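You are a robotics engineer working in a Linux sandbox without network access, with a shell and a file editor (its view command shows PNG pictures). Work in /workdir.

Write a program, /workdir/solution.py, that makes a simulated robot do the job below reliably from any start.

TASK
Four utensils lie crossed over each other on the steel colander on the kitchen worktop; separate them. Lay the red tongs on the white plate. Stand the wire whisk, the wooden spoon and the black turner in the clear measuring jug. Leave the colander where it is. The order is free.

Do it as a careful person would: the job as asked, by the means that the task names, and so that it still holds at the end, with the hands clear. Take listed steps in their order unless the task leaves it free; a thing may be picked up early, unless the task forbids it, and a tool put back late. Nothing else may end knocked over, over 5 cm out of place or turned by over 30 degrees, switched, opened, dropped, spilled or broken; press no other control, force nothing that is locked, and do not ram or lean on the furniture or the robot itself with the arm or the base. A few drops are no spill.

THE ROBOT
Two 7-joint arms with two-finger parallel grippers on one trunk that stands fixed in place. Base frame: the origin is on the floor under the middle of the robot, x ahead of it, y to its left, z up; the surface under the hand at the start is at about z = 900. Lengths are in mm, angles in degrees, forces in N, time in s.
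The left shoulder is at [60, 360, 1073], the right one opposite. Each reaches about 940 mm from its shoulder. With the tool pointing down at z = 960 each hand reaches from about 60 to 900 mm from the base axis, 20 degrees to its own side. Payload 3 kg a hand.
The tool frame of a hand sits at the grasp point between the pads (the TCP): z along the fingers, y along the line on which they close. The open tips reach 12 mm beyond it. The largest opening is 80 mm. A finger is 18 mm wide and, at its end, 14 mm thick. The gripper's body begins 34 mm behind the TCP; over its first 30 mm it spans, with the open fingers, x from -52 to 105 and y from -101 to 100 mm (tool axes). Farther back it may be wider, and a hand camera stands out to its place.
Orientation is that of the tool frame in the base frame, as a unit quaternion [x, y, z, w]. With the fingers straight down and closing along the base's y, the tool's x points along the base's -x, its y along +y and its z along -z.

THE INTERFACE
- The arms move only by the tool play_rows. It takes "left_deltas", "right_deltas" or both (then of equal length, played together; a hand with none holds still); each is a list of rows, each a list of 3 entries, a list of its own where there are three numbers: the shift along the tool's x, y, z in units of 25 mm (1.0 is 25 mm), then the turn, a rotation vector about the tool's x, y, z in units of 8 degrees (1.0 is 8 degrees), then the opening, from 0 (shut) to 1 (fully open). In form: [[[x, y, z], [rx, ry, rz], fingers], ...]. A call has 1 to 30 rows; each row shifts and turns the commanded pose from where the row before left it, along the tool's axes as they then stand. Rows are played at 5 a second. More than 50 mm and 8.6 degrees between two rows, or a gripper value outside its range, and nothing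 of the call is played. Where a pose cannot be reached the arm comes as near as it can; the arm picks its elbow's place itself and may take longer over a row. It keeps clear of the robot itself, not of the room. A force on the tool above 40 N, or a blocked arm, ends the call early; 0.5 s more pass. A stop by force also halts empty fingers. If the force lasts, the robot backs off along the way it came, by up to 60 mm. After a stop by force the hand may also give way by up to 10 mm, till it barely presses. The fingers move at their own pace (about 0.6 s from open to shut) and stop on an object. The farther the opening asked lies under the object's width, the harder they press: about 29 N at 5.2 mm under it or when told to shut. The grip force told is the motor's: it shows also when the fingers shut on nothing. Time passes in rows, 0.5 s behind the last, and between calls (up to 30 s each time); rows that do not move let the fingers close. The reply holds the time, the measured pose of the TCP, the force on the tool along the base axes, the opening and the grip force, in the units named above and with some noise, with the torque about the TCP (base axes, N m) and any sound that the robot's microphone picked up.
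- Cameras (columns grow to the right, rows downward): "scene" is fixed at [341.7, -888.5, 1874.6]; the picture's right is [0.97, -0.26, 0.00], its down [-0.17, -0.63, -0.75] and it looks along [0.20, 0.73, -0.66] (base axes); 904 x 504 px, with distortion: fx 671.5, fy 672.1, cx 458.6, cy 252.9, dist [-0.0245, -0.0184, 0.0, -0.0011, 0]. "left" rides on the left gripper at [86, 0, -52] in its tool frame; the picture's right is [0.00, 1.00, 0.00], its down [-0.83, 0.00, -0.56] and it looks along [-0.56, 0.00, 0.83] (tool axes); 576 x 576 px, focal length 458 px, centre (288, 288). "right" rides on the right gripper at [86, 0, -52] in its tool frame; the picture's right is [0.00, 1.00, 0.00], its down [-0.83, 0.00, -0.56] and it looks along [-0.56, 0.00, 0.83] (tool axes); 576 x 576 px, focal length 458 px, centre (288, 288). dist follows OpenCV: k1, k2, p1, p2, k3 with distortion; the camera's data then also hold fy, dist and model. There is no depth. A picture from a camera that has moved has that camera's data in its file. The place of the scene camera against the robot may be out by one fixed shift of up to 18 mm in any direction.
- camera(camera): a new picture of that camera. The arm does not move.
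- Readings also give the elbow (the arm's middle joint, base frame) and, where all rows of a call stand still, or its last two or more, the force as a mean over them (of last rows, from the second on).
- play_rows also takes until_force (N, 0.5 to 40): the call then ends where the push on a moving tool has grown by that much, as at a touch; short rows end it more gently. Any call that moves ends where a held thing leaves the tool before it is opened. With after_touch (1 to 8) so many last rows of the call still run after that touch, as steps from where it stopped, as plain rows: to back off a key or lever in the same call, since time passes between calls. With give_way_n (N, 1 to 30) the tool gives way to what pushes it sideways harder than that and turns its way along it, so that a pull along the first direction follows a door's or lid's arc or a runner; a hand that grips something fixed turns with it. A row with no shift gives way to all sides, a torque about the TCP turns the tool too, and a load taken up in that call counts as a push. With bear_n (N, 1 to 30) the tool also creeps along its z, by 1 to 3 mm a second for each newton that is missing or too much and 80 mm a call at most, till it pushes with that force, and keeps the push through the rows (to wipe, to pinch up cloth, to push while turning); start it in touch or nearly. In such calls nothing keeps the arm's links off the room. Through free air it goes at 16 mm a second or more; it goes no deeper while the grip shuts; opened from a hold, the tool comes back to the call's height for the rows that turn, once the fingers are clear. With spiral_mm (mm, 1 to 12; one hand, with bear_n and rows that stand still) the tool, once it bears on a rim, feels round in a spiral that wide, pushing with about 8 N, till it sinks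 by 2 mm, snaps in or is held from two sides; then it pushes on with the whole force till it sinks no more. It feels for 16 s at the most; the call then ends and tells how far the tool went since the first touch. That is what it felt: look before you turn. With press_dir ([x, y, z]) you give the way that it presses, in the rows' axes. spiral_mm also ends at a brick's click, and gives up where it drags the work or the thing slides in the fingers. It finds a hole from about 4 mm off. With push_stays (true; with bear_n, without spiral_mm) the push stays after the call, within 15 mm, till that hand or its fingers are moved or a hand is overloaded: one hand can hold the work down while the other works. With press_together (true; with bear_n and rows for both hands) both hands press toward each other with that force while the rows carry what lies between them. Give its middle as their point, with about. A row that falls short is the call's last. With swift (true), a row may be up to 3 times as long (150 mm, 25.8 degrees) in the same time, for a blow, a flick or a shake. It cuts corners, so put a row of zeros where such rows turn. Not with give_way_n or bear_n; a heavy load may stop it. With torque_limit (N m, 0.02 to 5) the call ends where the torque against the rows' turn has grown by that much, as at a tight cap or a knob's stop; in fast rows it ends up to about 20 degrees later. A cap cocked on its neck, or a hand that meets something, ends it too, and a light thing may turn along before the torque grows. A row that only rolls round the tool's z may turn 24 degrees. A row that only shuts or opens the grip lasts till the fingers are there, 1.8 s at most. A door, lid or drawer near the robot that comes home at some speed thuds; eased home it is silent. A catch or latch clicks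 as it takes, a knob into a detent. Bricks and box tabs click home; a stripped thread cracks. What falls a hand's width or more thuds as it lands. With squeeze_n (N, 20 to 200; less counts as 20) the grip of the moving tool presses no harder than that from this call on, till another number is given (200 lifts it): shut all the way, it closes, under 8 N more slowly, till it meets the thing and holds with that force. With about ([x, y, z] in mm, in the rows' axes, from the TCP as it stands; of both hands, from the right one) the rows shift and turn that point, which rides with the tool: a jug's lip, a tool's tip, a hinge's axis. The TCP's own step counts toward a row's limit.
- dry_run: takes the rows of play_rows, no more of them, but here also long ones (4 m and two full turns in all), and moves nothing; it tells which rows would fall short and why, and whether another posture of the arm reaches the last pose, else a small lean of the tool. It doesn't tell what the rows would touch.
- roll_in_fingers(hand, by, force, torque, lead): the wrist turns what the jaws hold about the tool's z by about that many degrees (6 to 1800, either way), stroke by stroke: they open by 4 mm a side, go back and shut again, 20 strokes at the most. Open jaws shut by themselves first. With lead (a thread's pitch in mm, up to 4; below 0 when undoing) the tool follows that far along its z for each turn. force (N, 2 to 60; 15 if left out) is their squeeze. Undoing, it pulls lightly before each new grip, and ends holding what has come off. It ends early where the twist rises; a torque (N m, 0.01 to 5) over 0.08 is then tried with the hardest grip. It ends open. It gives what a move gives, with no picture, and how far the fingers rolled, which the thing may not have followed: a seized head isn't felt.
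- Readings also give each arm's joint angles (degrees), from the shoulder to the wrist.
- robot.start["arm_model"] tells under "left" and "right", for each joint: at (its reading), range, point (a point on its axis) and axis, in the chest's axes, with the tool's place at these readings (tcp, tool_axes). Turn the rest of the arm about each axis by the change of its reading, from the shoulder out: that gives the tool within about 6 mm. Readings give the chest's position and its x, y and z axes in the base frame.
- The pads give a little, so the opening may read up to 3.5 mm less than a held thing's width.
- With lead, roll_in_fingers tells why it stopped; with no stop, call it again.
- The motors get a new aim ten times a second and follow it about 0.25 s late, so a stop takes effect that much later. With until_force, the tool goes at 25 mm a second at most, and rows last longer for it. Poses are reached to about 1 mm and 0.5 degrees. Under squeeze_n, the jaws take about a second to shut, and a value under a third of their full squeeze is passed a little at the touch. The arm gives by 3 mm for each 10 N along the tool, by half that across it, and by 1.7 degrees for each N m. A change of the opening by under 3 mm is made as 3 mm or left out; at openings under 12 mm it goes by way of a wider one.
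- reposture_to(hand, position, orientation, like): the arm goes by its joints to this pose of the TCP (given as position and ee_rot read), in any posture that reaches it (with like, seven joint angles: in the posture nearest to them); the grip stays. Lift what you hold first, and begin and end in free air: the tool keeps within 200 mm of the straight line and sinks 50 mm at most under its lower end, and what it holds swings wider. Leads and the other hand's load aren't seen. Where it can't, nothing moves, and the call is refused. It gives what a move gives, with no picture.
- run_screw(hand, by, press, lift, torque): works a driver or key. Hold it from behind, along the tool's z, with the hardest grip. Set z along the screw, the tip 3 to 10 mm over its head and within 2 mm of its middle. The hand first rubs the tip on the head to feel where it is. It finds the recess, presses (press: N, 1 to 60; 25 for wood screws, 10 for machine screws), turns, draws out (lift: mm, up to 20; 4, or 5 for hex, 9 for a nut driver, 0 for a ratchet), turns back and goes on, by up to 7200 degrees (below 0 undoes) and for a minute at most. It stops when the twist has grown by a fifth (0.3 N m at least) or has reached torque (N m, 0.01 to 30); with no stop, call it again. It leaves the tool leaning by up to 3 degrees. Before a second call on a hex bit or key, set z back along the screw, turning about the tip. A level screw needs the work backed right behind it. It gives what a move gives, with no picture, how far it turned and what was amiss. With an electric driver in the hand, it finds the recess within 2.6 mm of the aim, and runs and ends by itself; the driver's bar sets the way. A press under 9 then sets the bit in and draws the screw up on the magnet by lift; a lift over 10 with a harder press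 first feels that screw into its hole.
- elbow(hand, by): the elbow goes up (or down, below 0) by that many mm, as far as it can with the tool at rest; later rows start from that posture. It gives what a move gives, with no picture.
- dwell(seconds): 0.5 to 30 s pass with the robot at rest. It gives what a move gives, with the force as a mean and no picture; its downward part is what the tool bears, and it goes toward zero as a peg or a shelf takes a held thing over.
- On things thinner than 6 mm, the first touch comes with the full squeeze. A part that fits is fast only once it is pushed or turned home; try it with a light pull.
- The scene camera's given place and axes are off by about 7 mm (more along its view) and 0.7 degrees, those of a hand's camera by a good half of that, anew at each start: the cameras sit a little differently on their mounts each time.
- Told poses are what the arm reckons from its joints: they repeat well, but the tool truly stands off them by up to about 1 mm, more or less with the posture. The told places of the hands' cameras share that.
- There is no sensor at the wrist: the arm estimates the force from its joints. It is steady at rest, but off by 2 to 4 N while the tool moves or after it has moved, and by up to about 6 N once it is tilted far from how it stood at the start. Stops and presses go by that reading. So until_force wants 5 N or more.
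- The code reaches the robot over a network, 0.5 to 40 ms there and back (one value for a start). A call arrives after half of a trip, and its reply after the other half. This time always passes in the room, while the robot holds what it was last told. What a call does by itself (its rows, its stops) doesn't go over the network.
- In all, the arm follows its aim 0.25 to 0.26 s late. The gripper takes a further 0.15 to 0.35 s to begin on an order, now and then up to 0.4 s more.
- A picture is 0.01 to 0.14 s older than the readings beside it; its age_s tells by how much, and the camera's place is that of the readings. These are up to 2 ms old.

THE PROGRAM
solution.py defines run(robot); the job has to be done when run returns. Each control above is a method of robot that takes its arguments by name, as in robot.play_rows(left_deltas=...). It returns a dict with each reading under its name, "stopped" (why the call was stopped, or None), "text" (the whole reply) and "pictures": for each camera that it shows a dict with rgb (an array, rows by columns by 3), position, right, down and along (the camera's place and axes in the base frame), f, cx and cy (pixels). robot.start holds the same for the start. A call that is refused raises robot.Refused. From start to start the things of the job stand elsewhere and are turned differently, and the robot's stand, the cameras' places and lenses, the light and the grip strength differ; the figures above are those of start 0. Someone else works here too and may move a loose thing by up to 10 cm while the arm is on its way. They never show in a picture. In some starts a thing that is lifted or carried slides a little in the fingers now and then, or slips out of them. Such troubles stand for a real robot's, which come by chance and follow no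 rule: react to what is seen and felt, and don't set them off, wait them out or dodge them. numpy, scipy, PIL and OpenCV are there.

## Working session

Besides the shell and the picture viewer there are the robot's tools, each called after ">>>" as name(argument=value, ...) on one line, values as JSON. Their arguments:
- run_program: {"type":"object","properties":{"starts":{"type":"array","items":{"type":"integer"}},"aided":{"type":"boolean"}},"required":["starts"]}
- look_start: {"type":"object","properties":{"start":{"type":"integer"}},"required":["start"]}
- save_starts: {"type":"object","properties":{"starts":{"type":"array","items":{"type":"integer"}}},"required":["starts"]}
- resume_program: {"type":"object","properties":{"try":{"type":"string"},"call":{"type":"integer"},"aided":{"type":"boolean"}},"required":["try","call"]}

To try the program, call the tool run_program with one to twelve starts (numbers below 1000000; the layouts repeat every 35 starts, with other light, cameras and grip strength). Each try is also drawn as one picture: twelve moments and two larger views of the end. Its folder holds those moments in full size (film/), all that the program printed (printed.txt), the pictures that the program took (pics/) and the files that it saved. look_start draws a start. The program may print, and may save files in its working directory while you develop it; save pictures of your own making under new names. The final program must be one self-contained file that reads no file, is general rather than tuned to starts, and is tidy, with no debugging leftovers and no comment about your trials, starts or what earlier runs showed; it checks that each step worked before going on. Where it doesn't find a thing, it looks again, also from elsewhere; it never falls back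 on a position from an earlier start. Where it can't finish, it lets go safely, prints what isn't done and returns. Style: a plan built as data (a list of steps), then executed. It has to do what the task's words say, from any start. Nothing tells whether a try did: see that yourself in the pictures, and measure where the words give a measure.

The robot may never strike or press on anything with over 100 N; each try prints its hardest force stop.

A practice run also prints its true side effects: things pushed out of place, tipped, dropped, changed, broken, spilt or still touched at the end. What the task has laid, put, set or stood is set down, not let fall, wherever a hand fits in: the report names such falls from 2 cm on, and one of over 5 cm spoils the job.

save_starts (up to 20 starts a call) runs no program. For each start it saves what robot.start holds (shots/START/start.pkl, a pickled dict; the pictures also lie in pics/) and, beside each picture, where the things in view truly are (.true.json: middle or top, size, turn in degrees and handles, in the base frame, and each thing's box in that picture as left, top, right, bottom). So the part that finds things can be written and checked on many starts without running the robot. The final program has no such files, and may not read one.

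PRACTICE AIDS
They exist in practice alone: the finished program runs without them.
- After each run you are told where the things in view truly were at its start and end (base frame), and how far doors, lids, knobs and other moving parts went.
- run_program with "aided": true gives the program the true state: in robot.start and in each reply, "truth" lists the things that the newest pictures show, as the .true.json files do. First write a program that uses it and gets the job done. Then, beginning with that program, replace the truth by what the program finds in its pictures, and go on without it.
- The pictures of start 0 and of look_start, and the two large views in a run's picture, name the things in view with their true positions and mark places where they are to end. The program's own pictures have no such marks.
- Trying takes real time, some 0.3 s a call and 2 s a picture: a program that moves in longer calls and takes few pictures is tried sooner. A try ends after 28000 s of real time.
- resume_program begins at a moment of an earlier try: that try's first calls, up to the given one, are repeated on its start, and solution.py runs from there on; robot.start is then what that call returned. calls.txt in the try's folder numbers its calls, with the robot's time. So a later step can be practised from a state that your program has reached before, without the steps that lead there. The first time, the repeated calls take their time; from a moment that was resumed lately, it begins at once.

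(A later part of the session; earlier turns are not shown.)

```bash
cd /workdir && cat src/p8_job.py
```

```text
# ---------------------------------------------------------------------------------- the job

GOALS = {"tongs": "plate", "whisk": "jug", "spoon": "jug", "turner": "jug"}
TOUCH = 10.0                # force at which a move near things is given up
SWAY = 0.2                  # by how much the far end of a held utensil may swing, for each mm of its length
SLIGHT = 7.0                # a change up to this is made up for without planning anew


@dataclass
class Step:
    action: str             # a method of Job
    name: str               # the utensil that it deals with


def slope_liking(best):
    """The cost of looking down at another slope than the best."""
    return lambda sights: ((np.degrees(np.arcsin(-sights[:, 2])) - best) / 25) ** 2


def moved_by(name, old, new):
    """The farthest that any part of a thing lies from where it was."""
    stations = (0, UTENSILS[name].length) if name in UTENSILS else (0,)
    return np.linalg.norm(on_axis(new, *stations) - on_axis(old, *stations), axis=1).max()


class Job:
    """The actions that a plan is made of.  Each raises Trouble if it did not work."""

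    def __init__(self, robot):
        self.rig = Rig(robot)
        self.layout = Layout()
        self.eyes = Eyes(self.rig, self.layout)
        self.rng = np.random.default_rng(0)
        self.route = None           # how the present utensil is to be moved
        self.held = None            # its name, while it is in a hand
        self.failures = Counter()

    # ------------------------------------------------------------------ moving and looking

    def load(self, hand):
        """Balls round the hand and what it holds, in the tool frame."""
        if self.held and hand == self.route.place.hand:
            grasp = self.route.place.grasp
            return np.concatenate([hand_balls(grasp.width), held_balls(self.held, grasp)])
        return hand_balls(self.rig.asked[hand])

    def body(self, hand):
        return np.concatenate([self.rig.body(hand), placed(self.load(hand), self.rig.tool(hand)) + [0, 0, 0, 10]])

    def path(self, hand, goal, berth):
        load, weight = self.load(hand), None
        if self.held and hand == self.route.place.hand:
            weight = on_axis(self.route.place.grasp.in_hand, UTENSILS[self.held].balance)
            load[:, 3] += SWAY * np.maximum(np.linalg.norm(load[:, :3], axis=1) - 110, 0)
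        obstacles = surroundings(self.layout, extra=[self.body(OTHER[hand]) + [0, 0, 0, berth]])
        return safe_path(self.rig.arms[hand], self.rig.joints(hand), goal, obstacles, load, self.rng, weight)

    def travel(self, hand, goals):
        """Go to the first of these postures to which there is a way."""
        for berth in (0, 30, 60):
            path = next(filter(None, (self.path(hand, goal, berth) for goal in goals[:4])), None)
            if path is None:
                break
            try:
                return self.check_move(hand, self.rig.swing(hand, path, 35 - berth / 3))
            except self.rig.robot.Refused:
                continue
        raise Trouble(f"no way for the {hand} arm")

    def glide(self, hand, target, **options):
        self.check_move(hand, self.rig.glide(hand, target, **options))

    def check_move(self, hand, stopped):
        if self.held and hand == self.route.place.hand and self.rig.width(hand) < 3:
            name, self.held = self.held, None
            raise Trouble(f"the {name} slipped out of the fingers")
        if stopped:
            raise Trouble(f"the {hand} arm was stopped: {stopped}")

    def watch(self, hand, points, liking, keep_out=()):
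        """Bring the hand's camera to where it shows the points, clear of the balls keep_out."""
        if self.rig.asked[hand] < 80 and self.load_free(hand):
            self.rig.fingers(hand, 80)
        others = [self.body(OTHER[hand]), *keep_out]
        blockers = np.concatenate(keep_out or others) - [0, 0, 0, 25]
        if "colander" in self.layout.things:
            blockers = np.concatenate([blockers, placed(COLANDER_BULK, self.layout.things["colander"])])
        obstacles = surroundings(self.layout, extra=[balls + [0, 0, 0, 25] for balls in others])
        self.travel(hand, look_postures(self.rig.arms[hand], self.rig.mounts[hand], points, blockers, liking,
                                        obstacles, self.rig.joints(hand)))

    def load_free(self, hand):
        return surroundings(self.layout).gap_at(self.rig.tool(hand), finger_balls(80)) > 8

    def second_opinion(self, hand, points, slope):
        """Look at the points from another side than the other hand does."""
        other = unit(points.mean(0) - (self.rig.tool(OTHER[hand]) @ self.rig.mounts[OTHER[hand]])[:3, 3])
        self.watch(hand, points, lambda sights: slope_liking(slope)(sights) + 4 * shortfall(angle_between(sights, other), 70))

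    def outline(self, name):
        """Points that span a vessel and what lies on it or stands in it."""
        rings = {"colander": [(165, 1035)], "plate": [(145, 925)], "jug": [(55, 900), (95, 1045), (120, 1150)]}[name]
        return self.layout.things[name][:3, 3] + np.concatenate(
            [radius * heading(np.arange(0, 360, 45.0)) + height * UP for radius, height in rings])

    def nearer_hand(self, point):
        return min(HANDS, key=lambda hand: np.linalg.norm(self.rig.arms[hand].shoulder - point))

    # ------------------------------------------------------------------ actions

    def survey(self, _=None):
        """Find everything: from afar first, then from close by."""
        self.eyes.find_kitchen()
        self.eyes.look()
        hand = self.nearer_hand(self.layout.things["jug"][:3, 3])
        self.watch(hand, self.outline("jug")[:16], slope_liking(70))
        self.watch(OTHER[hand], self.outline("colander"), slope_liking(55))
        self.eyes.look()
        self.second_opinion(hand, self.outline("colander"), 55)
        self.eyes.look()

    def prepare(self, name):
        """Choose how to move the utensil; if no grasp serves its goal, lay it down where one does."""
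        later = [other for other in self.left_to_do() if other != name and other in self.layout.things]
        for may_regrasp in (True, False, False):
            if name not in self.layout.things:
                raise Trouble(f"the {name} is not in sight")
            goal = goal_places(name, self.layout, self.rig.arms, later)
            routes = transfers(self.rig.arms, name, self.layout, goal, may_regrasp)
            if not routes:
                raise Trouble(f"no hand can take the {name} now")
            self.route = routes[0]
            if self.route.places is goal:
                return
            self.take(name)
            self.put(name)
            self.inspect(name)
        raise Trouble(f"no grasp on the {name} serves")

    def post_observer(self, name):
        """Let the idle hand watch both ends of the route, out of the other's way."""
        pick, place, places = self.route.pick, self.route.place, self.route.places
        arm, held = self.rig.arms[pick.hand], held_balls(name, pick.grasp)
        keep_out = [self.rig.body(pick.hand, joints) for joints in (pick.entry, place.entry, place.exit)]
        keep_out.append(placed(held, arm.tool(place.entry)) * [1, 1, 1, 0] + [0, 0, 0, 25])
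        length, lying = UTENSILS[name].length, place.tool @ place.grasp.in_hand
        points = np.concatenate([on_axis(self.layout.things[name], 0, length / 2, length), on_axis(lying, 0, 70, 140),
                                 on_axis(shifted(lying, places.rise * UP), 0, 70, 140, length)])
        self.watch(OTHER[pick.hand], points, keep_out=keep_out, liking=lambda sights: slope_liking(48)(sights)
                   + 3 * shortfall(np.abs(sights @ place.tool[:3, 1]), 0.7) * (places.where == "jug"))

    def take(self, name):
        pick = self.route.pick
        hand, planned = pick.hand, self.layout.things[name]
        self.post_observer(name)
        self.rig.fingers(hand, pick.grasp.opening)
        self.travel(hand, [pick.entry])
        self.eyes.look()
        found = self.layout.things.get(name)
        if found is None or np.linalg.norm(on_axis(found, pick.grasp.along) - on_axis(planned, pick.grasp.along)) > SLIGHT:
            raise Trouble(f"the {name} is not where it was")
        tool = realigned(planned, found) @ inverse(pick.grasp.in_hand)
        self.glide(hand, backed(tool, APPROACH - 12))
        self.glide(hand, tool, until_force=TOUCH)
        self.rig.fingers(hand, 0)
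        if self.rig.width(hand) < 3:
            raise Trouble(f"the fingers shut on nothing at the {name}")
        self.held = name
        del self.layout.things[name]
        self.glide(hand, shifted(tool, (pick.leave - pick.tool)[:3, 3]), speed=40)
        self.glide(hand, headroom(self.rig.arms[hand], self.rig.joints(hand),
                                  surroundings(self.layout, extra=[self.body(OTHER[hand])]), self.load(hand)))

    def aim(self, name, vessel_was):
        """Look at the held utensil and its goal: the tool pose at which to let go, or None if much has changed."""
        place, where = self.route.place, self.route.places.where
        planned = place.tool @ place.grasp.in_hand
        in_hand = realigned(place.grasp.in_hand, self.eyes.look(held=(place.hand, name, place.grasp.in_hand)))
        if where in VESSELS:
            if where not in self.layout.things:
                raise Trouble(f"the {where} is not in sight")
            planned = shifted(planned, (self.layout.things[where] - vessel_was)[:3, 3])
        tool = planned @ inverse(in_hand)
        change = np.linalg.norm(apply(tool, HAND_BALLS[:, :3]) - apply(place.tool, HAND_BALLS[:, :3]), axis=1).max()
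        if change <= 2 * SLIGHT:
            return tool
        place.grasp = replace(place.grasp, in_hand=in_hand)
        return None

    def choose_place(self, name):
        """Choose anew where to set the held utensil down: at its goal if the grasp allows, else on a spare spot."""
        hand, grasp = self.route.place.hand, self.route.place.grasp
        later = [other for other in self.left_to_do() if other != name and other in self.layout.things]
        for places in (goal_places(name, self.layout, self.rig.arms, later),
                       spare_places(name, self.layout, self.rig.arms.values())):
            visits = place_options(self.rig.arms[hand], name, grasp, places, surroundings(self.layout), self.rig.joints(hand))
            if visits:
                self.route = replace(self.route, place=visits[0], places=places)
                return
        raise Trouble(f"no place for the {name} as it is held")

    def put(self, name):
        hand = self.route.place.hand
        for _ in range(6):
            place, places = self.route.place, self.route.places
            vessel_was = self.layout.things.get(places.where)
            self.travel(hand, [place.entry])
            above = self.rig.tool(hand)
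            tool = self.aim(name, vessel_was)
            if tool is not None:
                above = shifted(tool, places.rise * UP)
                self.glide(hand, above)
                self.glide(hand, shifted(tool, 0.6 * places.rise * UP), until_force=TOUCH)
                tool = self.aim(name, vessel_was)
            if tool is not None:
                break
            self.glide(hand, above)
            self.choose_place(name)
        else:
            raise Trouble(f"the {name} could not be lined up")
        self.glide(hand, shifted(tool, 0.5 * places.rise * UP), until_force=TOUCH)
        self.glide(hand, tool, until_force=TOUCH)
        self.held, self.layout.things[name] = None, place.tool @ place.grasp.in_hand
        self.rig.fingers(hand, place.grasp.opening)
        self.glide(hand, backed(self.rig.tool(hand), APPROACH), speed=40)
        if places.where == "jug":
            jug = self.layout.things["jug"]
            self.layout.things[name] = settled(name, jug, lean_way(jug, self.layout.things[name]))
        self.eyes.look()

    def inspect(self, name):
        """Look from close by at the utensil that was set down."""
        where = self.route.places.where
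        points = self.outline(where) if where in VESSELS else on_axis(
            self.route.place.tool @ self.route.place.grasp.in_hand, -40, UTENSILS[name].length + 40)
        self.second_opinion(self.route.place.hand, points, 55)
        self.eyes.look()

    def confirm(self, name):
        if not self.is_done(name):
            raise Trouble(f"the {name} did not end at the {GOALS[name]}")

    # ------------------------------------------------------------------ the state of the job

    def is_done(self, name):
        at, vessel = self.layout.things.get(name), self.layout.things.get(GOALS[name])
        if at is None or vessel is None:
            return False
        end, middle = on_axis(at, 0, UTENSILS[name].length / 2) - vessel[:3, 3]
        if GOALS[name] == "plate":
            return np.hypot(*middle[:2]) < 0.55 * PLATE_RADIUS and middle[2] < PLATE_RIM + 35
        return np.hypot(*end[:2]) < JUG_MOUTH and end[2] < JUG_FLOOR + 45 and angle_between(at[:3, 0], UP) < 45

    def left_to_do(self):
        return [name for name in GOALS if not self.is_done(name)]

    def lies_under(self, name, other):
        """Whether lifting the one utensil would lift the other."""
        things = self.layout.things
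        if name == other or name not in things or other not in things:
            return False
        own, others = (placed(UTENSILS[n].balls, things[n]) for n in (name, other))
        return (ball_gap(own[:, :3] + 18 * UP, others) - own[:, 3]).min() < min(0, (ball_gap(own[:, :3] - 18 * UP, others) - own[:, 3]).min())

    def recover(self):
        """After trouble: get the hands free and clear, and look at everything again."""
        if self.held:
            name = self.held
            self.choose_place(name)
            self.put(name)
        for hand in HANDS:
            if self.rig.asked[hand] == 0:
                self.rig.fingers(hand, self.route.place.grasp.opening)
                self.rig.glide(hand, backed(self.rig.tool(hand), APPROACH), until_force=TOUCH)
        self.survey()


def build_plan(job):
    """The steps still to do: utensils that lie on top come first, and those that gave trouble wait."""
    waiting, plan = job.left_to_do(), []
    while waiting:
        name = min(waiting, key=lambda n: (any(job.lies_under(n, other) for other in waiting), job.failures[n]))
        waiting.remove(name)
        plan += [Step(action, name) for action in ("prepare", "take", "put", "inspect", "confirm")]
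    return plan


def run(robot):
    job = Job(robot)
    job.survey()
    for _ in range(8):
        plan = build_plan(job)
        if not plan or min(job.failures[step.name] for step in plan) >= 3:
            break
        for step in plan:
            try:
                getattr(job, step.action)(step.name)
            except Trouble as trouble:
                print(f"{step.action} {step.name}: {trouble}")
                job.failures[step.name] += 1
                job.recover()
                break
    print("Not done:", job.left_to_do())
```

```bash
cd /workdir && cat src/p3_world.py src/p5_rig.py
```

```text
# ---------------------------------------------------------------------------------- clearances

FAR = 60.0                                      # gaps are not measured beyond this
LINK_RADII = np.array([b[3] for link in LINK_BALLS for b in link], float)
LINK_OF_BALL = np.array([i for i, link in enumerate(LINK_BALLS) for _ in link])
LINK_SPARE = 6.0                                # the links keep this much more room than the hand


def ball_gap(points, balls):
    """Distance of points (..., 3) from a set of balls."""
    centre = balls[:, :3].mean(0)
    flat, own = points.reshape(-1, 3) - centre, balls[:, :3] - centre
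    gap = np.linalg.norm(flat, axis=1) - (np.linalg.norm(own, axis=1) + balls[:, 3]).max()
    near = gap < FAR + 70
    square = dot(flat[near], flat[near])[:, None] - 2 * flat[near] @ own.T + dot(own, own)
    gap[near] = (np.sqrt(np.maximum(square, 0)) - balls[:, 3]).min(1)
    return gap.reshape(points.shape[:-1])


def vessel_gap(points, centre, wall):
    """Distance of points from a thin round vessel whose wall is given as (radius, height) corners."""
    r, z = np.hypot(points[..., 0] - centre[0], points[..., 1] - centre[1]), points[..., 2]
    gap = np.maximum(r - wall[:, 0].max(), z - wall[:, 1].max())
    near = gap < FAR + 70
    spot = np.stack([r[near], z[near]], -1)[:, None] - wall[:-1]
    run = np.diff(wall, axis=0)
    share = np.clip(dot(spot, run) / dot(run, run), 0, 1)
    gap[near] = np.linalg.norm(spot - share[..., None] * run, axis=-1).min(1)
    return gap - 2


def placed(balls, at):
    return np.column_stack([apply(at, balls[:, :3]), balls[:, 3]])


@dataclass
class Obstacles:
    """What a moving arm and its load must keep clear of."""
    kitchen: np.ndarray
    vessels: list = field(default_factory=list)      # (centre, wall)
    clusters: list = field(default_factory=list)     # arrays of balls
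    boxes: tuple = tuple(FURNITURE)

    def gap(self, points, radii):
        """The least gap of each set of balls (..., n, 3)."""
        local = ((points - self.kitchen[:3, 3]) @ self.kitchen[:3, :3]).astype(np.float32)
        x, y, z = (np.ascontiguousarray(local[..., i]) for i in range(3))
        gap = np.full(points.shape[:-1], np.inf, np.float32)
        for low, high in np.array(self.boxes, np.float32):
            out = [np.maximum(np.maximum(a - v, v - b), 0) for v, a, b in zip((x, y, z), low, high)]
            np.minimum(gap, out[0] ** 2 + out[1] ** 2 + out[2] ** 2, out=gap)
        gap = np.sqrt(gap)
        for centre, wall in self.vessels:
            gap = np.minimum(gap, vessel_gap(points, centre, wall))
        for balls in self.clusters:
            gap = np.minimum(gap, ball_gap(points, balls))
        return np.minimum((gap - radii).min(-1), FAR)

    def gap_at(self, poses, balls):
        return self.gap(apply(poses, balls[:, :3]), balls[:, 3])


def surroundings(layout, without=(), extra=()):
    """The obstacles of a layout, leaving out the things named."""
    obstacles = Obstacles(layout.kitchen, [], list(extra))
    for name, (wall, handles) in VESSELS.items():
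        at = layout.things.get(name)
        if at is None:
            obstacles.boxes += (UNSEEN_THINGS,)
            continue
        if name not in without:
            obstacles.vessels.append((at[:2, 3], wall))
        if handles is not None:
            obstacles.clusters.append(placed(handles, at))
    obstacles.clusters += [placed(UTENSILS[name].balls, at) for name, at in layout.things.items()
                           if name in UTENSILS and name not in without]
    return obstacles


def hand_balls(opening):
    return np.concatenate([HAND_BALLS, finger_balls(opening)])


def link_gap(arm, joints, obstacles, carried):
    """The least gap of the links from the obstacles and from the carried balls (tool frame)."""
    links, tools = arm.balls(joints)
    moving = LINK_OF_BALL >= 2
    gap = obstacles.gap(links[..., moving, :], LINK_RADII[moving] + LINK_SPARE)
    far_back = LINK_OF_BALL <= 4
    seen_from_tool = (links[..., far_back, :] - tools[..., None, :3, 3]) @ tools[..., :3, :3]
    return np.minimum(gap, (ball_gap(seen_from_tool, carried) - LINK_RADII[far_back]).min(-1))


def full_gap(arm, joints, obstacles, carried):
    return np.minimum(link_gap(arm, joints, obstacles, carried), obstacles.gap_at(arm.tool(joints), carried))


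# ---------------------------------------------------------------------------------- paths

JOINT_WEIGHT = np.array([1.0, 1.0, 0.8, 0.8, 0.5, 0.5, 0.35])
PATH_MARGIN = 22.0


def joint_distance(a, b):
    return np.linalg.norm((a - b) * JOINT_WEIGHT, axis=-1)


def joint_line(a, b):
    return np.linspace(a, b, int(joint_distance(a, b) / 0.7) + 2)


def find_path(arm, start, goal, free, rng, rounds):
    """Corners of a joint path on which free(joints) holds: two trees grown together, then cut short."""
    def reach(a, b):
        line = joint_line(a, b)[1:]
        good = free(line)
        return (b, True) if good.all() else (line[max(good.argmin() - 2, 0)] if good[:3].all() else None, False)

    def grow(tree, target, longest):
        near = int(joint_distance(np.array([node for node, _ in tree]), target).argmin())
        share = min(1.0, longest / max(joint_distance(tree[near][0], target), 1e-6))
        node, whole = reach(tree[near][0], tree[near][0] + share * (target - tree[near][0]))
        if node is not None:
            tree.append((node, near))
        return node, whole and share == 1

    def branch(tree):
        nodes, i = [], len(tree) - 1
        while i >= 0:
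            nodes.append(tree[i][0])
            i = tree[i][1]
        return nodes

    if reach(start, goal)[1]:
        return [start, goal]
    trees = [(start, -1)], [(goal, -1)]
    for k in range(rounds):
        spread = rng.uniform(4, 15 + 50 * k / rounds) / JOINT_WEIGHT
        targets = np.clip(start + rng.random((40, 1)) * (goal - start) + rng.normal(size=(40, 7)) * spread,
                          arm.low + 6, arm.high - 6)
        node, _ = grow(trees[k % 2], targets[free(targets).argmax()], 30)
        if node is not None and grow(trees[1 - k % 2], node, np.inf)[1]:
            break
    else:
        return None
    path = branch(trees[0])[::-1] + branch(trees[1])[1:]
    for _ in range(60):
        if len(path) < 3:
            break
        i, j = np.sort(rng.choice(len(path) - 1, 2, replace=False))
        a, b = (path[n] + rng.random() * (path[n + 1] - path[n]) for n in (i, j))
        if reach(a, b)[1]:
            path[i + 1:j + 1] = [a, b]
    corners = [path[0]]
    while len(path) > 1:
        path = path[next((j for j in range(len(path) - 1, 1, -1) if reach(path[0], path[j])[1]), 1):]
        corners.append(path[0])
    return corners



def safe_path(arm, start, goal, obstacles, carried, rng, weight=None):
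    """A joint path that keeps clear wherever its ends allow, and the point weight (tool frame) over the worktop."""
    def room(joints):
        gap = full_gap(arm, joints, obstacles, carried)
        if weight is None:
            return gap
        inside = apply(inverse(obstacles.kitchen) @ arm.tool(joints), weight)[..., 0, 0] - WORKTOP[0]
        return np.minimum(gap, inside / 2)

    ends = np.array([start, goal])
    at_ends = room(ends) - 1.5
    for growth, rounds in ((2.0, 150), (0.7, 300), (0.0, 500)):
        def free(joints):
            wanted = (at_ends + growth * joint_distance(joints[:, None], ends)).min(1)
            return room(joints) > np.minimum(wanted, PATH_MARGIN)
        path = find_path(arm, start, goal, free, rng, rounds)
        if path:
            return path
    return None

# ---------------------------------------------------------------------------------- driving the robot

class Rig:
    """The robot: its latest readings, and moves that report what went wrong."""

    def __init__(self, robot):
        self.robot, self.now = robot, robot.start
        self.arms = {hand: Arm(hand, robot.start) for hand in HANDS}
        self.asked = {hand: 80.0 for hand in HANDS}         # the opening that each hand is told to keep
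        self.mounts = {}
        for hand in HANDS:
            picture = robot.start["pictures"][hand]
            axes = np.column_stack([picture["right"], picture["down"], picture["along"]])
            self.mounts[hand] = inverse(self.tool(hand)) @ pose(picture["position"], axes)

    def joints(self, hand):
        return np.array(self.now[hand + "_joint angles"], float)

    def tool(self, hand):
        return pose(self.now[hand + "_position"], Rotation.from_quat(self.now[hand + "_ee_rot"]).as_matrix())

    def width(self, hand):
        return self.now[hand + "_grip_width"]

    def body(self, hand, joints=None):
        """Balls round a whole arm, with some room to spare."""
        links, tool = self.arms[hand].balls(self.joints(hand) if joints is None else joints)
        return np.concatenate([np.column_stack([links, LINK_RADII]), placed(hand_balls(80), tool)]) + [0, 0, 0, 25]

    def play(self, hand, rows, **options):
        for first in range(0, len(rows), 30):
            self.now = self.robot.play_rows(**{hand + "_deltas": rows[first:first + 30]}, **options)
            if self.now["stopped"]:
                break
        return self.now["stopped"]

    def glide(self, hand, target, speed=70.0, **options):
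        """Move the tool in a straight line; gives the reason if it was stopped on the way."""
        start = self.tool(hand)
        shift = target[:3, 3] - start[:3, 3]
        twist = Rotation.from_matrix(start[:3, :3].T @ target[:3, :3]).as_rotvec()
        count = int(max(np.linalg.norm(shift) * 5 / speed, np.degrees(np.linalg.norm(twist)) / 5)) + 1
        rows = [[(Rotation.from_rotvec(-twist * i / count).apply(shift @ start[:3, :3]) / count / 25).tolist(),
                 (np.degrees(twist) / count / 8).tolist(), self.asked[hand] / 80] for i in range(count)]
        return self.play(hand, rows, **options)

    def fingers(self, hand, *openings):
        self.asked[hand] = openings[-1]
        self.play(hand, [[[0, 0, 0], [0, 0, 0], w / 80] for w in (*openings, openings[-1])])

    def swing(self, hand, corners, stride):
        """Follow a joint path; gives the reason if it was stopped on the way."""
        for a, b in zip(corners, corners[1:]):
            for joints in np.linspace(a, b, int(joint_distance(a, b) / stride) + 2)[1:]:
                tool = self.arms[hand].tool(joints)
                self.now = self.robot.reposture_to(
                    hand=hand, position=tool[:3, 3].tolist(), like=joints.tolist(),
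                    orientation=Rotation.from_matrix(tool[:3, :3]).as_quat().tolist())
                if self.now["stopped"]:
                    return self.now["stopped"]
        return None
```

```bash
cd /workdir && cat src/p4_plan.py
```

```text
# ---------------------------------------------------------------------------------- choosing grasps and places

APPROACH = 50.0             # straight run of the hand along its fingers, to and from a utensil
FINGER_PLAY = 24.0          # how much wider than the utensil the fingers open
LINK_MARGIN = 4.0
STANDING_GRIP = 185.0       # held at least this far from its handle's end, a utensil reaches the jug's floor
REGRASP_COST = 5.0
DOWNWARD = np.diag([-1.0, 1.0, -1.0])


@dataclass
class Grasp:
    in_hand: np.ndarray     # the utensil's pose in the tool frame
    width: float
    cost: float = 0.0
    kind: tuple = ()        # grasps of one kind allow much the same places

    @property
    def opening(self):
        return min(4 * np.ceil((self.width + FINGER_PLAY) / 4), 80.0)

    @property
    def along(self):
        return inverse(self.in_hand)[0, 3]


@dataclass
class Visit:
    """A straight way in, a grasp or release at tool, and a straight way out."""
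    hand: str
    grasp: Grasp
    entry: np.ndarray       # joints at which the way in begins
    tool: np.ndarray
    leave: np.ndarray       # tool pose at which the way out ends
    exit: np.ndarray        # joints there
    cost: float


@dataclass
class Places:
    """Poses at which a utensil may be let go, with their costs; it is lowered onto them by rise."""
    where: str
    poses: np.ndarray
    cost: np.ndarray
    rise: float


@dataclass
class Route:
    pick: Visit
    place: Visit
    places: Places
    cost: float


def held_balls(name, grasp):
    return placed(tongs_balls(8) if name == "tongs" else UTENSILS[name].balls, grasp.in_hand)


def backed(tools, distance):
    return shifted(tools, -distance * tools[..., :3, 2])


def shortfall(gap, enough):
    """0 for a gap that is enough, rising to 1 for none."""
    return np.clip(1 - gap / enough, 0, None) ** 2


def cheapest(group, cost):
    """The index of the cheapest entry in each group."""
    order = np.lexsort((cost, group))
    return order[np.unique(group[order], return_index=True)[1]]


@cache
def grasps_of(name):
    """Every way to close the fingers across the utensil without the hand's body meeting it."""
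    utensil, found = UTENSILS[name], []
    for x, z, width in utensil.grips:
        flat = not utensil.is_round or (name == "spoon" and width > 20)
        rolls = np.arange(-50, 51, 10) if flat else np.arange(-80, 81, 10)
        pitch, roll, flip, shallow = grid(np.arange(-60, 61, 10), rolls, (0, 180), (0, 3, 5, 6.5) if width < 35 else (0, 2.5))
        rotation = turn("XY", roll, pitch) @ DOWNWARD @ turn("z", flip)
        in_hand = inverse(pose([x, 0, z] - shallow[:, None] * rotation[:, :, 2], rotation))
        body = (ball_gap(apply(in_hand, utensil.balls[:, :3]), HAND_BALLS) - utensil.balls[:, 3]).min(1)
        cost = (((x - utensil.balance) / 100) ** 2 + (pitch / 65) ** 2 + (shallow / 5) ** 2
                + (roll / (25 if flat else 60)) ** 2 + shortfall(body, 10) + 2 * (flat and utensil.is_round))
        found += [Grasp(in_hand[i], width, cost[i], (x // 25, pitch[i], flip[i], roll[i] // 20 * flat))
                  for i in np.flatnonzero(body > 1)]
    return found


def work_postures(arm, tools, entries, leaves, obstacles, carried):
    """Postures in which the arm can run entry - tool - leave: (index, entry joints, exit joints, cost)."""
    index, joints = arm.postures(tools, step=4.0, slack=6.0)
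    gap = link_gap(arm, joints, obstacles, carried)
    slack, ends = arm.slack(joints), np.stack([joints, joints])
    for side, targets in enumerate((entries, leaves)):
        for share in (0.5, 1.0):
            good = gap > LINK_MARGIN
            index, joints, gap, slack, ends = index[good], joints[good], gap[good], slack[good], ends[:, good]
            target = shifted(tools[index], share * (targets[index, :3, 3] - tools[index, :3, 3]))
            q, there = arm.follow(ends[side], target)
            smooth = there & (np.abs(q - ends[side]).max(1) < 25) & (q[:, 3] > 32) & (arm.slack(q) > 4)
            gap = np.where(smooth, np.minimum(gap, link_gap(arm, q, obstacles, carried)), 0)
            slack, ends[side] = np.minimum(slack, arm.slack(q)), q
    cost = 2 * shortfall(gap, 36) + 1.5 * shortfall(slack, 30) + 1.5 * shortfall(joints[:, 3] - 27, 30)
    cost += 0.7 * shortfall(np.abs(joints[:, 5]), 20) + shortfall(100 - np.abs(joints[:, 0]), 40)
    good = gap > LINK_MARGIN
    return index[good], ends[0, good], ends[1, good], cost[good]


def grasping_gap(tools, grasps, squeezes, obstacles):
    """The hand's least gap as it comes in and shuts.  The fingertips may all but touch the worktop."""
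    obstacles = replace(obstacles, kitchen=shifted(obstacles.kitchen, -5 * UP))
    gap = np.where(apply(tools, finger_balls(40)[:, :3])[..., 2].min(1) < TOP + 3, 0.0, FAR)
    sizes = np.array([(grasp.opening, 10 if squeezes else grasp.width - 4) for grasp in grasps]).reshape(-1, 2)
    for opening, shut in np.unique(sizes, axis=0):
        fingers = np.concatenate([finger_balls(width) for width in np.arange(shut, opening, 16)])
        stages = [(hand_balls(opening), distance) for distance in (0, 12, 25, APPROACH)] + [(fingers, 0)]
        for balls, distance in stages:
            some = np.flatnonzero((sizes == (opening, shut)).all(1) & (gap > 0))
            gap[some] = np.minimum(gap[some], obstacles.gap_at(backed(tools[some], distance), balls) - distance / 10)
    return gap


def pick_options(arm, name, at, obstacles, enough=40, least=0.0):
    """Visits that take the utensil, at least so far from its end; the best of each kind, cheapest first."""
    grasps = [g for g in grasps_of(name) if g.kind[0] * 25 + 25 > least and g.along >= least - 6]
    tools = at @ inverse(np.array([g.in_hand for g in grasps]))
    wrist = backed(tools, TOOL_LENGTH)[:, :3, 3]
    chosen = np.flatnonzero((tools[:, 2, 2] < -0.1) & (np.linalg.norm(wrist - arm.shoulder, axis=1) < 810)
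                            & (obstacles.gap(backed(tools, TOOL_LENGTH + 38)[:, None, :3, 3], 52) > LINK_MARGIN))
    gap = grasping_gap(tools[chosen], [grasps[i] for i in chosen], name == "tongs", obstacles)
    chosen, gap = chosen[gap > 2], gap[gap > 2]
    cost = np.array([grasps[i].cost for i in chosen]) + 5 * shortfall(gap, 10)
    inward = unit((arm.shoulder - at[:3, 3]) * [1, 1, 0])
    best, waiting = {}, list(np.argsort(cost))
    while waiting and len(best) < enough:
        batch, waiting = np.array(waiting[:120]), waiting[120:]
        some = tools[chosen[batch]]
        leaves = shifted(some, 42 * UP + 10 * inward)
        index, entry, out, strain = work_postures(arm, some, backed(some, APPROACH), leaves, obstacles, HAND_BALLS)
        for i in cheapest(index, strain):
            grasp, total = grasps[chosen[batch[index[i]]]], cost[batch[index[i]]] + strain[i]
            if grasp.kind not in best or total < best[grasp.kind].cost:
                best[grasp.kind] = Visit(arm.hand, grasp, entry[i], some[index[i]], leaves[index[i]], out[i], total)
        waiting = [i for i in waiting if grasps[chosen[i]].kind not in best or cost[i] + 0.3 < best[grasps[chosen[i]].kind].cost]
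    return sorted(best.values(), key=lambda v: v.cost)


def headroom(arm, joints, obstacles, carried):
    """The tool pose to which the hand can rise in a straight line, drawing in toward the shoulder if it must."""
    tool = arm.tool(joints)
    inward = unit((arm.shoulder - tool[:3, 3]) * [1, 1, 0])
    ways, joints = UP + np.outer((0, 0.3, 0.6, 1.0), inward), np.tile(joints, (4, 1))
    going = np.ones(4, bool)
    least = min(full_gap(arm, joints[:1], obstacles, carried)[0] - 2, 12)
    best = tool
    for height in range(10, 81, 10):
        targets = shifted(np.tile(tool, (4, 1, 1)), height * ways)
        joints, there = arm.follow(joints, targets)
        going &= there & (joints[:, 3] > 32) & (arm.slack(joints) > 4) & (full_gap(arm, joints, obstacles, carried) > least)
        if going.any():
            best = targets[going.argmax()]
    return best


def resting(name, poses, height):
    """The poses, raised or lowered till the utensil's lowest point is at that height."""
    balls = UTENSILS[name].balls
    lowest = (apply(poses, balls[:, :3])[..., 2] - balls[:, 3]).min(-1)
    return shifted(poses, (height - lowest)[..., None] * UP)


@cache
def leaning_poses(name):
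    """Poses in a jug at the origin: the handle's end on the floor, the shaft just short of the rim."""
    balls = UTENSILS[name].balls
    spin, lane, lean, foot = grid(np.arange(0, 360, 30), np.arange(-33, 34, 11), np.arange(12, 37), np.arange(-42, 13, 2))
    keep = (np.hypot(foot + np.tan(np.radians(lean)) * (JUG_RIM - JUG_FLOOR), lane) - JUG_MOUTH + 18) ** 2 < 18 ** 2
    spin, lane, lean, foot = (a[keep & (np.hypot(foot, lane) < JUG_FOOT - 5)] for a in (spin, lane, lean, foot))
    poses = resting(name, pose(np.stack([foot, lane, 0 * foot], -1), turn("YX", lean - 90, spin)), JUG_FLOOR + 2)
    gaps = vessel_gap(apply(poses, balls[:, :3]), (0, 0), JUG_WALL[1:]) - balls[:, 3]
    good = np.flatnonzero(gaps.min(1) > 2.5)
    rim_gap = gaps[:, balls[:, 0] > 100].min(1)
    cost = ((35 - lean) / 14) ** 2 + (rim_gap / 12) ** 2 + 0.5 * shortfall(gaps.min(1), 7)
    best = good[cheapest((spin * 1000 + lane * 10 + (foot > -15))[good], cost[good])]
    return poses[best], cost[best]


def settled(name, jug, ways):
    """How a utensil comes to rest in the jug when it leans these ways."""
    return resting(name, pose(jug[:3, 3] - 40 * heading(ways), turn("ZY", ways, 34 - 90)), JUG_FLOOR)


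def lean_way(jug, poses):
    """The bearing at which leaning utensils cross the jug's rim."""
    at_rim = poses[..., :3, 3] + poses[..., :3, 0] * ((JUG_RIM - poses[..., 2, 3]) / poses[..., 2, 0])[..., None]
    return np.degrees(np.arctan2(at_rim[..., 1] - jug[1, 3], at_rim[..., 0] - jug[0, 3]))


def clear_places(where, name, poses, cost, rise, obstacles, room):
    """Keep the places onto which the utensil can be lowered without meeting the obstacles."""
    gap = np.full(len(poses), FAR)
    for height in np.linspace(0, rise, 9):
        some = gap > room / 16
        gap[some] = np.minimum(gap[some], obstacles.gap_at(shifted(poses[some], height * UP), UTENSILS[name].balls))
    good = gap > room / 16
    return Places(where, poses[good], (cost + 3 * shortfall(gap, room))[good], rise)


def jug_places(name, layout, hindrance):
    """hindrance(ways): what leaning those ways costs the work still to come."""
    poses, cost = leaning_poses(name)
    ways = pose(layout.things["jug"][:3, 3], turn("z", np.arange(0, 360, 15)))
    poses, cost = (ways[:, None] @ poses).reshape(-1, 4, 4), np.tile(cost, len(ways))
    cost = cost + hindrance(lean_way(layout.things["jug"], poses))
    return clear_places("jug", name, poses, cost, JUG_RIM - JUG_FLOOR + 20, surroundings(layout, (name, "jug")), 14)


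def plate_places(layout):
    """The tongs lying across the plate, their middle over its middle."""
    way, along, across, roll = grid(np.arange(0, 360, 10), (-18, 0, 18), (-18, 0, 18), (-30, -15, 0, 15, 30))
    poses = (pose(layout.things["plate"][:3, 3] + (PLATE_RIM + 16) * UP, turn("z", way))
             @ pose(np.stack([along - UTENSILS["tongs"].length / 2, across, 0 * way], -1), turn("x", roll)))
    cost = (along ** 2 + across ** 2) / 600 + (roll / 20) ** 2
    return clear_places("plate", "tongs", poses, cost, 70, surroundings(layout, ("tongs", "plate")), 20)


def spare_places(name, layout, arms):
    """Free spots to lay a utensil down for a new grasp, best with its head toward a shoulder at a handy distance."""
    utensil = UTENSILS[name]
    spins = np.arange(-90, 91, 30) if name == "whisk" else np.arange(-40, 41, 20)
    x, y, way, spin, drop = grid(np.arange(-500, -99, 50), np.arange(-1000, -99, 50), np.arange(0, 360, 20), spins, (4, 11))
    local = pose(np.stack([x, y, 0 * x], -1), turn("ZYX", way, -utensil.slope, spin)) @ pose((-utensil.length / 2, 0, 0))
    ends = apply(local, np.array([(0, 0, 0), (utensil.length, 0, 0)]))
    on_hob = (ends[..., 1] < WORKTOP[1] - 30).all(1) & (ends[..., 1] > -1070).all(1)
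    good = (ends[..., 0] > WORKTOP[0] + 50).all(1) & (on_hob | (ends[..., 1] > WORKTOP[1] + 30).all(1))
    poses = resting(name, layout.kitchen @ local[good], TOP + drop[good])
    neck = apply(poses, np.array([(200.0, 0, 0)]))[:, 0]
    reach = [(neck - arm.shoulder) * [1, 1, 0] for arm in arms]
    cost = np.min([((np.linalg.norm(r, axis=1) - 620) / 130) ** 2 + (angle_between(-r, poses[:, :3, 0]) / 50) ** 2
                   for r in reach], 0) + (0.5 * on_hob + (spin / 35) ** 2 * (name != "whisk") + drop / 20)[good]
    obstacles = surroundings(layout, (name,))
    for height in (110, 240):       # room for the hand and the wrist that will take it again
        cost += 6 * shortfall(obstacles.gap((neck + height * (UP + poses[:, :3, 0] / 2))[:, None], 45), 60)
    lifted = shifted(poses, 45 * UP)
    good = (obstacles.gap_at(lifted, utensil.balls) > 30) & (cost < 8)
    good &= np.linalg.norm((apply(poses, utensil.balls[:, :3]) - layout.things["plate"][:3, 3])[..., :2], axis=-1).min(1) > PLATE_RADIUS + 25
    return Places("spare spot", poses[good], cost[good], 70)


def place_options(arm, name, grasp, places, obstacles, start, most=40):
    """Visits that set the held utensil down, cheapest first, counting the way from the joints start."""
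    tools = places.poses @ inverse(grasp.in_hand)
    outward = unit((tools[:, :3, 3] - arm.shoulder) * [1, 1, 0])
    wrist = backed(tools, TOOL_LENGTH)[:, :3, 3]
    swing = np.arccos(np.clip(((arm.tool(start)[:3, :3] * tools[:, :3, :3]).sum((1, 2)) - 1) / 2, -1, 1))
    chosen = np.flatnonzero((tools[:, 2, 2] < 0.2) & (dot(tools[:, :3, 2], outward) > -0.6)
                            & (np.linalg.norm(wrist - arm.shoulder, axis=1) < 810))
    chosen = chosen[obstacles.gap(wrist[chosen, None], 55) > LINK_MARGIN]
    chosen = chosen[np.argsort((places.cost + 0.4 * swing)[chosen])[:900]]
    balls, gap = hand_balls(grasp.opening), np.full(len(chosen), FAR)
    spare = 0 if places.where == "spare spot" else 3
    for back, up in ((0, 0), (0.5, 0), (1, 0), (0, 0.2), (0, 0.4), (0, 0.7), (0, 1)):
        moved = shifted(backed(tools[chosen], back * APPROACH), up * places.rise * UP)
        gap = np.minimum(gap, obstacles.gap_at(moved, balls) - 4 * (back + up > 0))
        chosen, gap = chosen[gap > spare], gap[gap > spare]
    cost = places.cost[chosen] + (2.5 * shortfall(gap, 22) if spare else shortfall(gap, 6))
    order = np.argsort(cost + 0.4 * swing[chosen])
    load, visits = np.concatenate([HAND_BALLS, held_balls(name, grasp)]), []
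    for first in range(0, len(order), most):
        batch = order[first:first + most]
        if visits and cost[batch].min() + 1.5 > min(v.cost for v in visits):
            break
        some = tools[chosen[batch]]
        leaves = backed(some, APPROACH)
        index, entry, out, strain = work_postures(arm, some, shifted(some, places.rise * UP), leaves, obstacles, load)
        total = cost[batch][index] + strain + joint_distance(entry, start) / 80
        visits += [Visit(arm.hand, grasp, entry[i], some[index[i]], leaves[index[i]], out[i], total[i])
                   for i in cheapest(index, total)]
    return sorted(visits, key=lambda v: v.cost)


def hindrance_for(name, layout, arms, later):
    """The cost of standing this utensil a given way, for taking the later ones afterwards."""
    ways = np.arange(0, 360, 15.0)
    standing = apply(settled(name, layout.things["jug"], ways), UTENSILS[name].balls[:, :3])
    radii = UTENSILS[name].balls[:, 3]
    cost = np.zeros(len(ways))
    for other in later:
        obstacles, options = surroundings(layout, (name, other)), []
        for arm in arms.values():
            for least, extra in ((STANDING_GRIP, 0), (0, REGRASP_COST / 2)):
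                for visit in pick_options(arm, other, layout.things[other], obstacles, 15, least):
                    links, tools = arm.balls(np.array([visit.entry, visit.exit]))
                    body = [np.column_stack([part, LINK_RADII + LINK_SPARE]) for part in links]
                    body += [placed(hand_balls(50), tool) for tool in (*tools, visit.tool)]
                    gap = (ball_gap(standing, np.concatenate(body)) - radii).min(1)
                    options.append(visit.cost + extra + 8 * shortfall(np.maximum(gap, -10), 45))
        if options:
            best = np.min(options, 0)
            cost += best - best.min()
    outward = layout.things["jug"][:3, 3] * [1, 1, 0] - (arms["left"].shoulder + arms["right"].shoulder) * [0.5, 0.5, 0]
    toward_robot = np.maximum(angle_between(heading(ways), outward) - 60, 0)
    cost += any(other != "tongs" for other in later) * (toward_robot / 60) ** 2
    return lambda way: np.interp(way, ways, cost, period=360)


def pairings(arms, name, picks, places, obstacles, budget=14):
    """Routes from the most promising picks to the places, cheapest first."""
    found = []
    for count, pick in enumerate(sorted(picks, key=lambda v: v.cost)):
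        if count >= (budget if found else 4 * budget) or (found and pick.cost + 1 > min(r.cost for r in found)):
            break
        found += [Route(pick, place, places, pick.cost + place.cost)
                  for place in place_options(arms[pick.hand], name, pick.grasp, places, obstacles, pick.exit)[:2]]
    return sorted(found, key=lambda route: route.cost)


def goal_places(name, layout, arms, later):
    if name == "tongs":
        return plate_places(layout)
    return jug_places(name, layout, hindrance_for(name, layout, arms, later))


def transfers(arms, name, layout, goal, may_regrasp):
    """Routes that take the utensil to its goal, or else to a spare spot, cheapest first."""
    obstacles, at = surroundings(layout, (name,)), layout.things[name]
    least = STANDING_GRIP if goal.where == "jug" else 0.0
    picks = [v for arm in arms.values() for v in pick_options(arm, name, at, obstacles, least=least)]
    found = pairings(arms, name, picks, goal, obstacles)
    if not found or (may_regrasp and found[0].cost > goal.cost.min() + REGRASP_COST + 2):
        spots = spare_places(name, layout, arms.values())
        picks = [v for arm in arms.values() for v in pick_options(arm, name, at, obstacles, 15)]
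        found += [replace(route, cost=route.cost + REGRASP_COST + goal.cost.min(initial=0))
                  for route in pairings(arms, name, picks, spots, obstacles, 6)]
    return sorted(found, key=lambda route: route.cost)



# ---------------------------------------------------------------------------------- choosing where to look from

def hidden(eyes, points, balls):
    """Which points (n, 3) the balls hide from each eye (m, 3): (m, n)."""
    sight = points - eyes[:, None]
    to_ball = balls[:, :3] - eyes[:, None]
    length = np.linalg.norm(sight, axis=-1)[..., None]
    along = sight @ np.swapaxes(to_ball, 1, 2) / length
    return ((dot(to_ball, to_ball)[:, None] - along ** 2 < balls[:, 3] ** 2) & (along > 0) & (along < length - 8)).any(-1)


def look_postures(arm, mount, points, blockers, liking, obstacles, start):
    """Postures in which the hand's camera shows the points, best first.  liking(sights) is the cost of a direction."""
    middle = (points.min(0) + points.max(0)) / 2
    way, height, distance = grid(np.arange(0, 360, 15), np.arange(20, 81, 12), np.arange(280, 701, 60))
    facing = turn("ZY", way, 90 + height)
    eyes = middle - distance[:, None] * facing[:, :, 2]
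    cost = distance / 130 + liking(facing[:, :, 2]) + 10 * hidden(eyes, points, blockers).mean(1)
    near = (np.linalg.norm(eyes - arm.shoulder, axis=1) < 850) & (obstacles.gap(eyes[:, None], 25) > 40)
    index, roll = grid(np.flatnonzero(near), np.arange(0, 360, 20))
    cameras = pose(eyes[index], facing[index] @ turn("z", roll) @ turn("x", -4))
    seen = apply(inverse(cameras), points)
    right, down = np.abs(seen[..., 0] / seen[..., 2]), seen[..., 1] / seen[..., 2]
    cut_off = (np.maximum(right, np.abs(down)) > 0.58) | ((right > 0.35) & (down > 0.27))      # or behind a finger
    cost, tools = cost[index] + 14 * cut_off.mean(1), cameras @ inverse(mount)
    order, found = np.argsort(cost), []
    for first in range(0, len(order), 300):
        batch = order[first:first + 300]
        if found and cost[batch[0]] + 0.6 > min(found)[0]:
            break
        batch = batch[obstacles.gap_at(tools[batch], HAND_BALLS) > 35]
        index, joints = arm.postures(tools[batch], step=15.0, slack=10.0)
        gap = full_gap(arm, joints, obstacles, hand_balls(80))
        total = cost[batch][index] + joint_distance(joints, start) / 90 + 4 * shortfall(gap, FAR) + 99 * (gap < 25)
        found += [(total[i], tuple(joints[i])) for i in cheapest(index, total) if gap[i] >= 25]
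    return [np.array(joints) for _, joints in sorted(found)]
```

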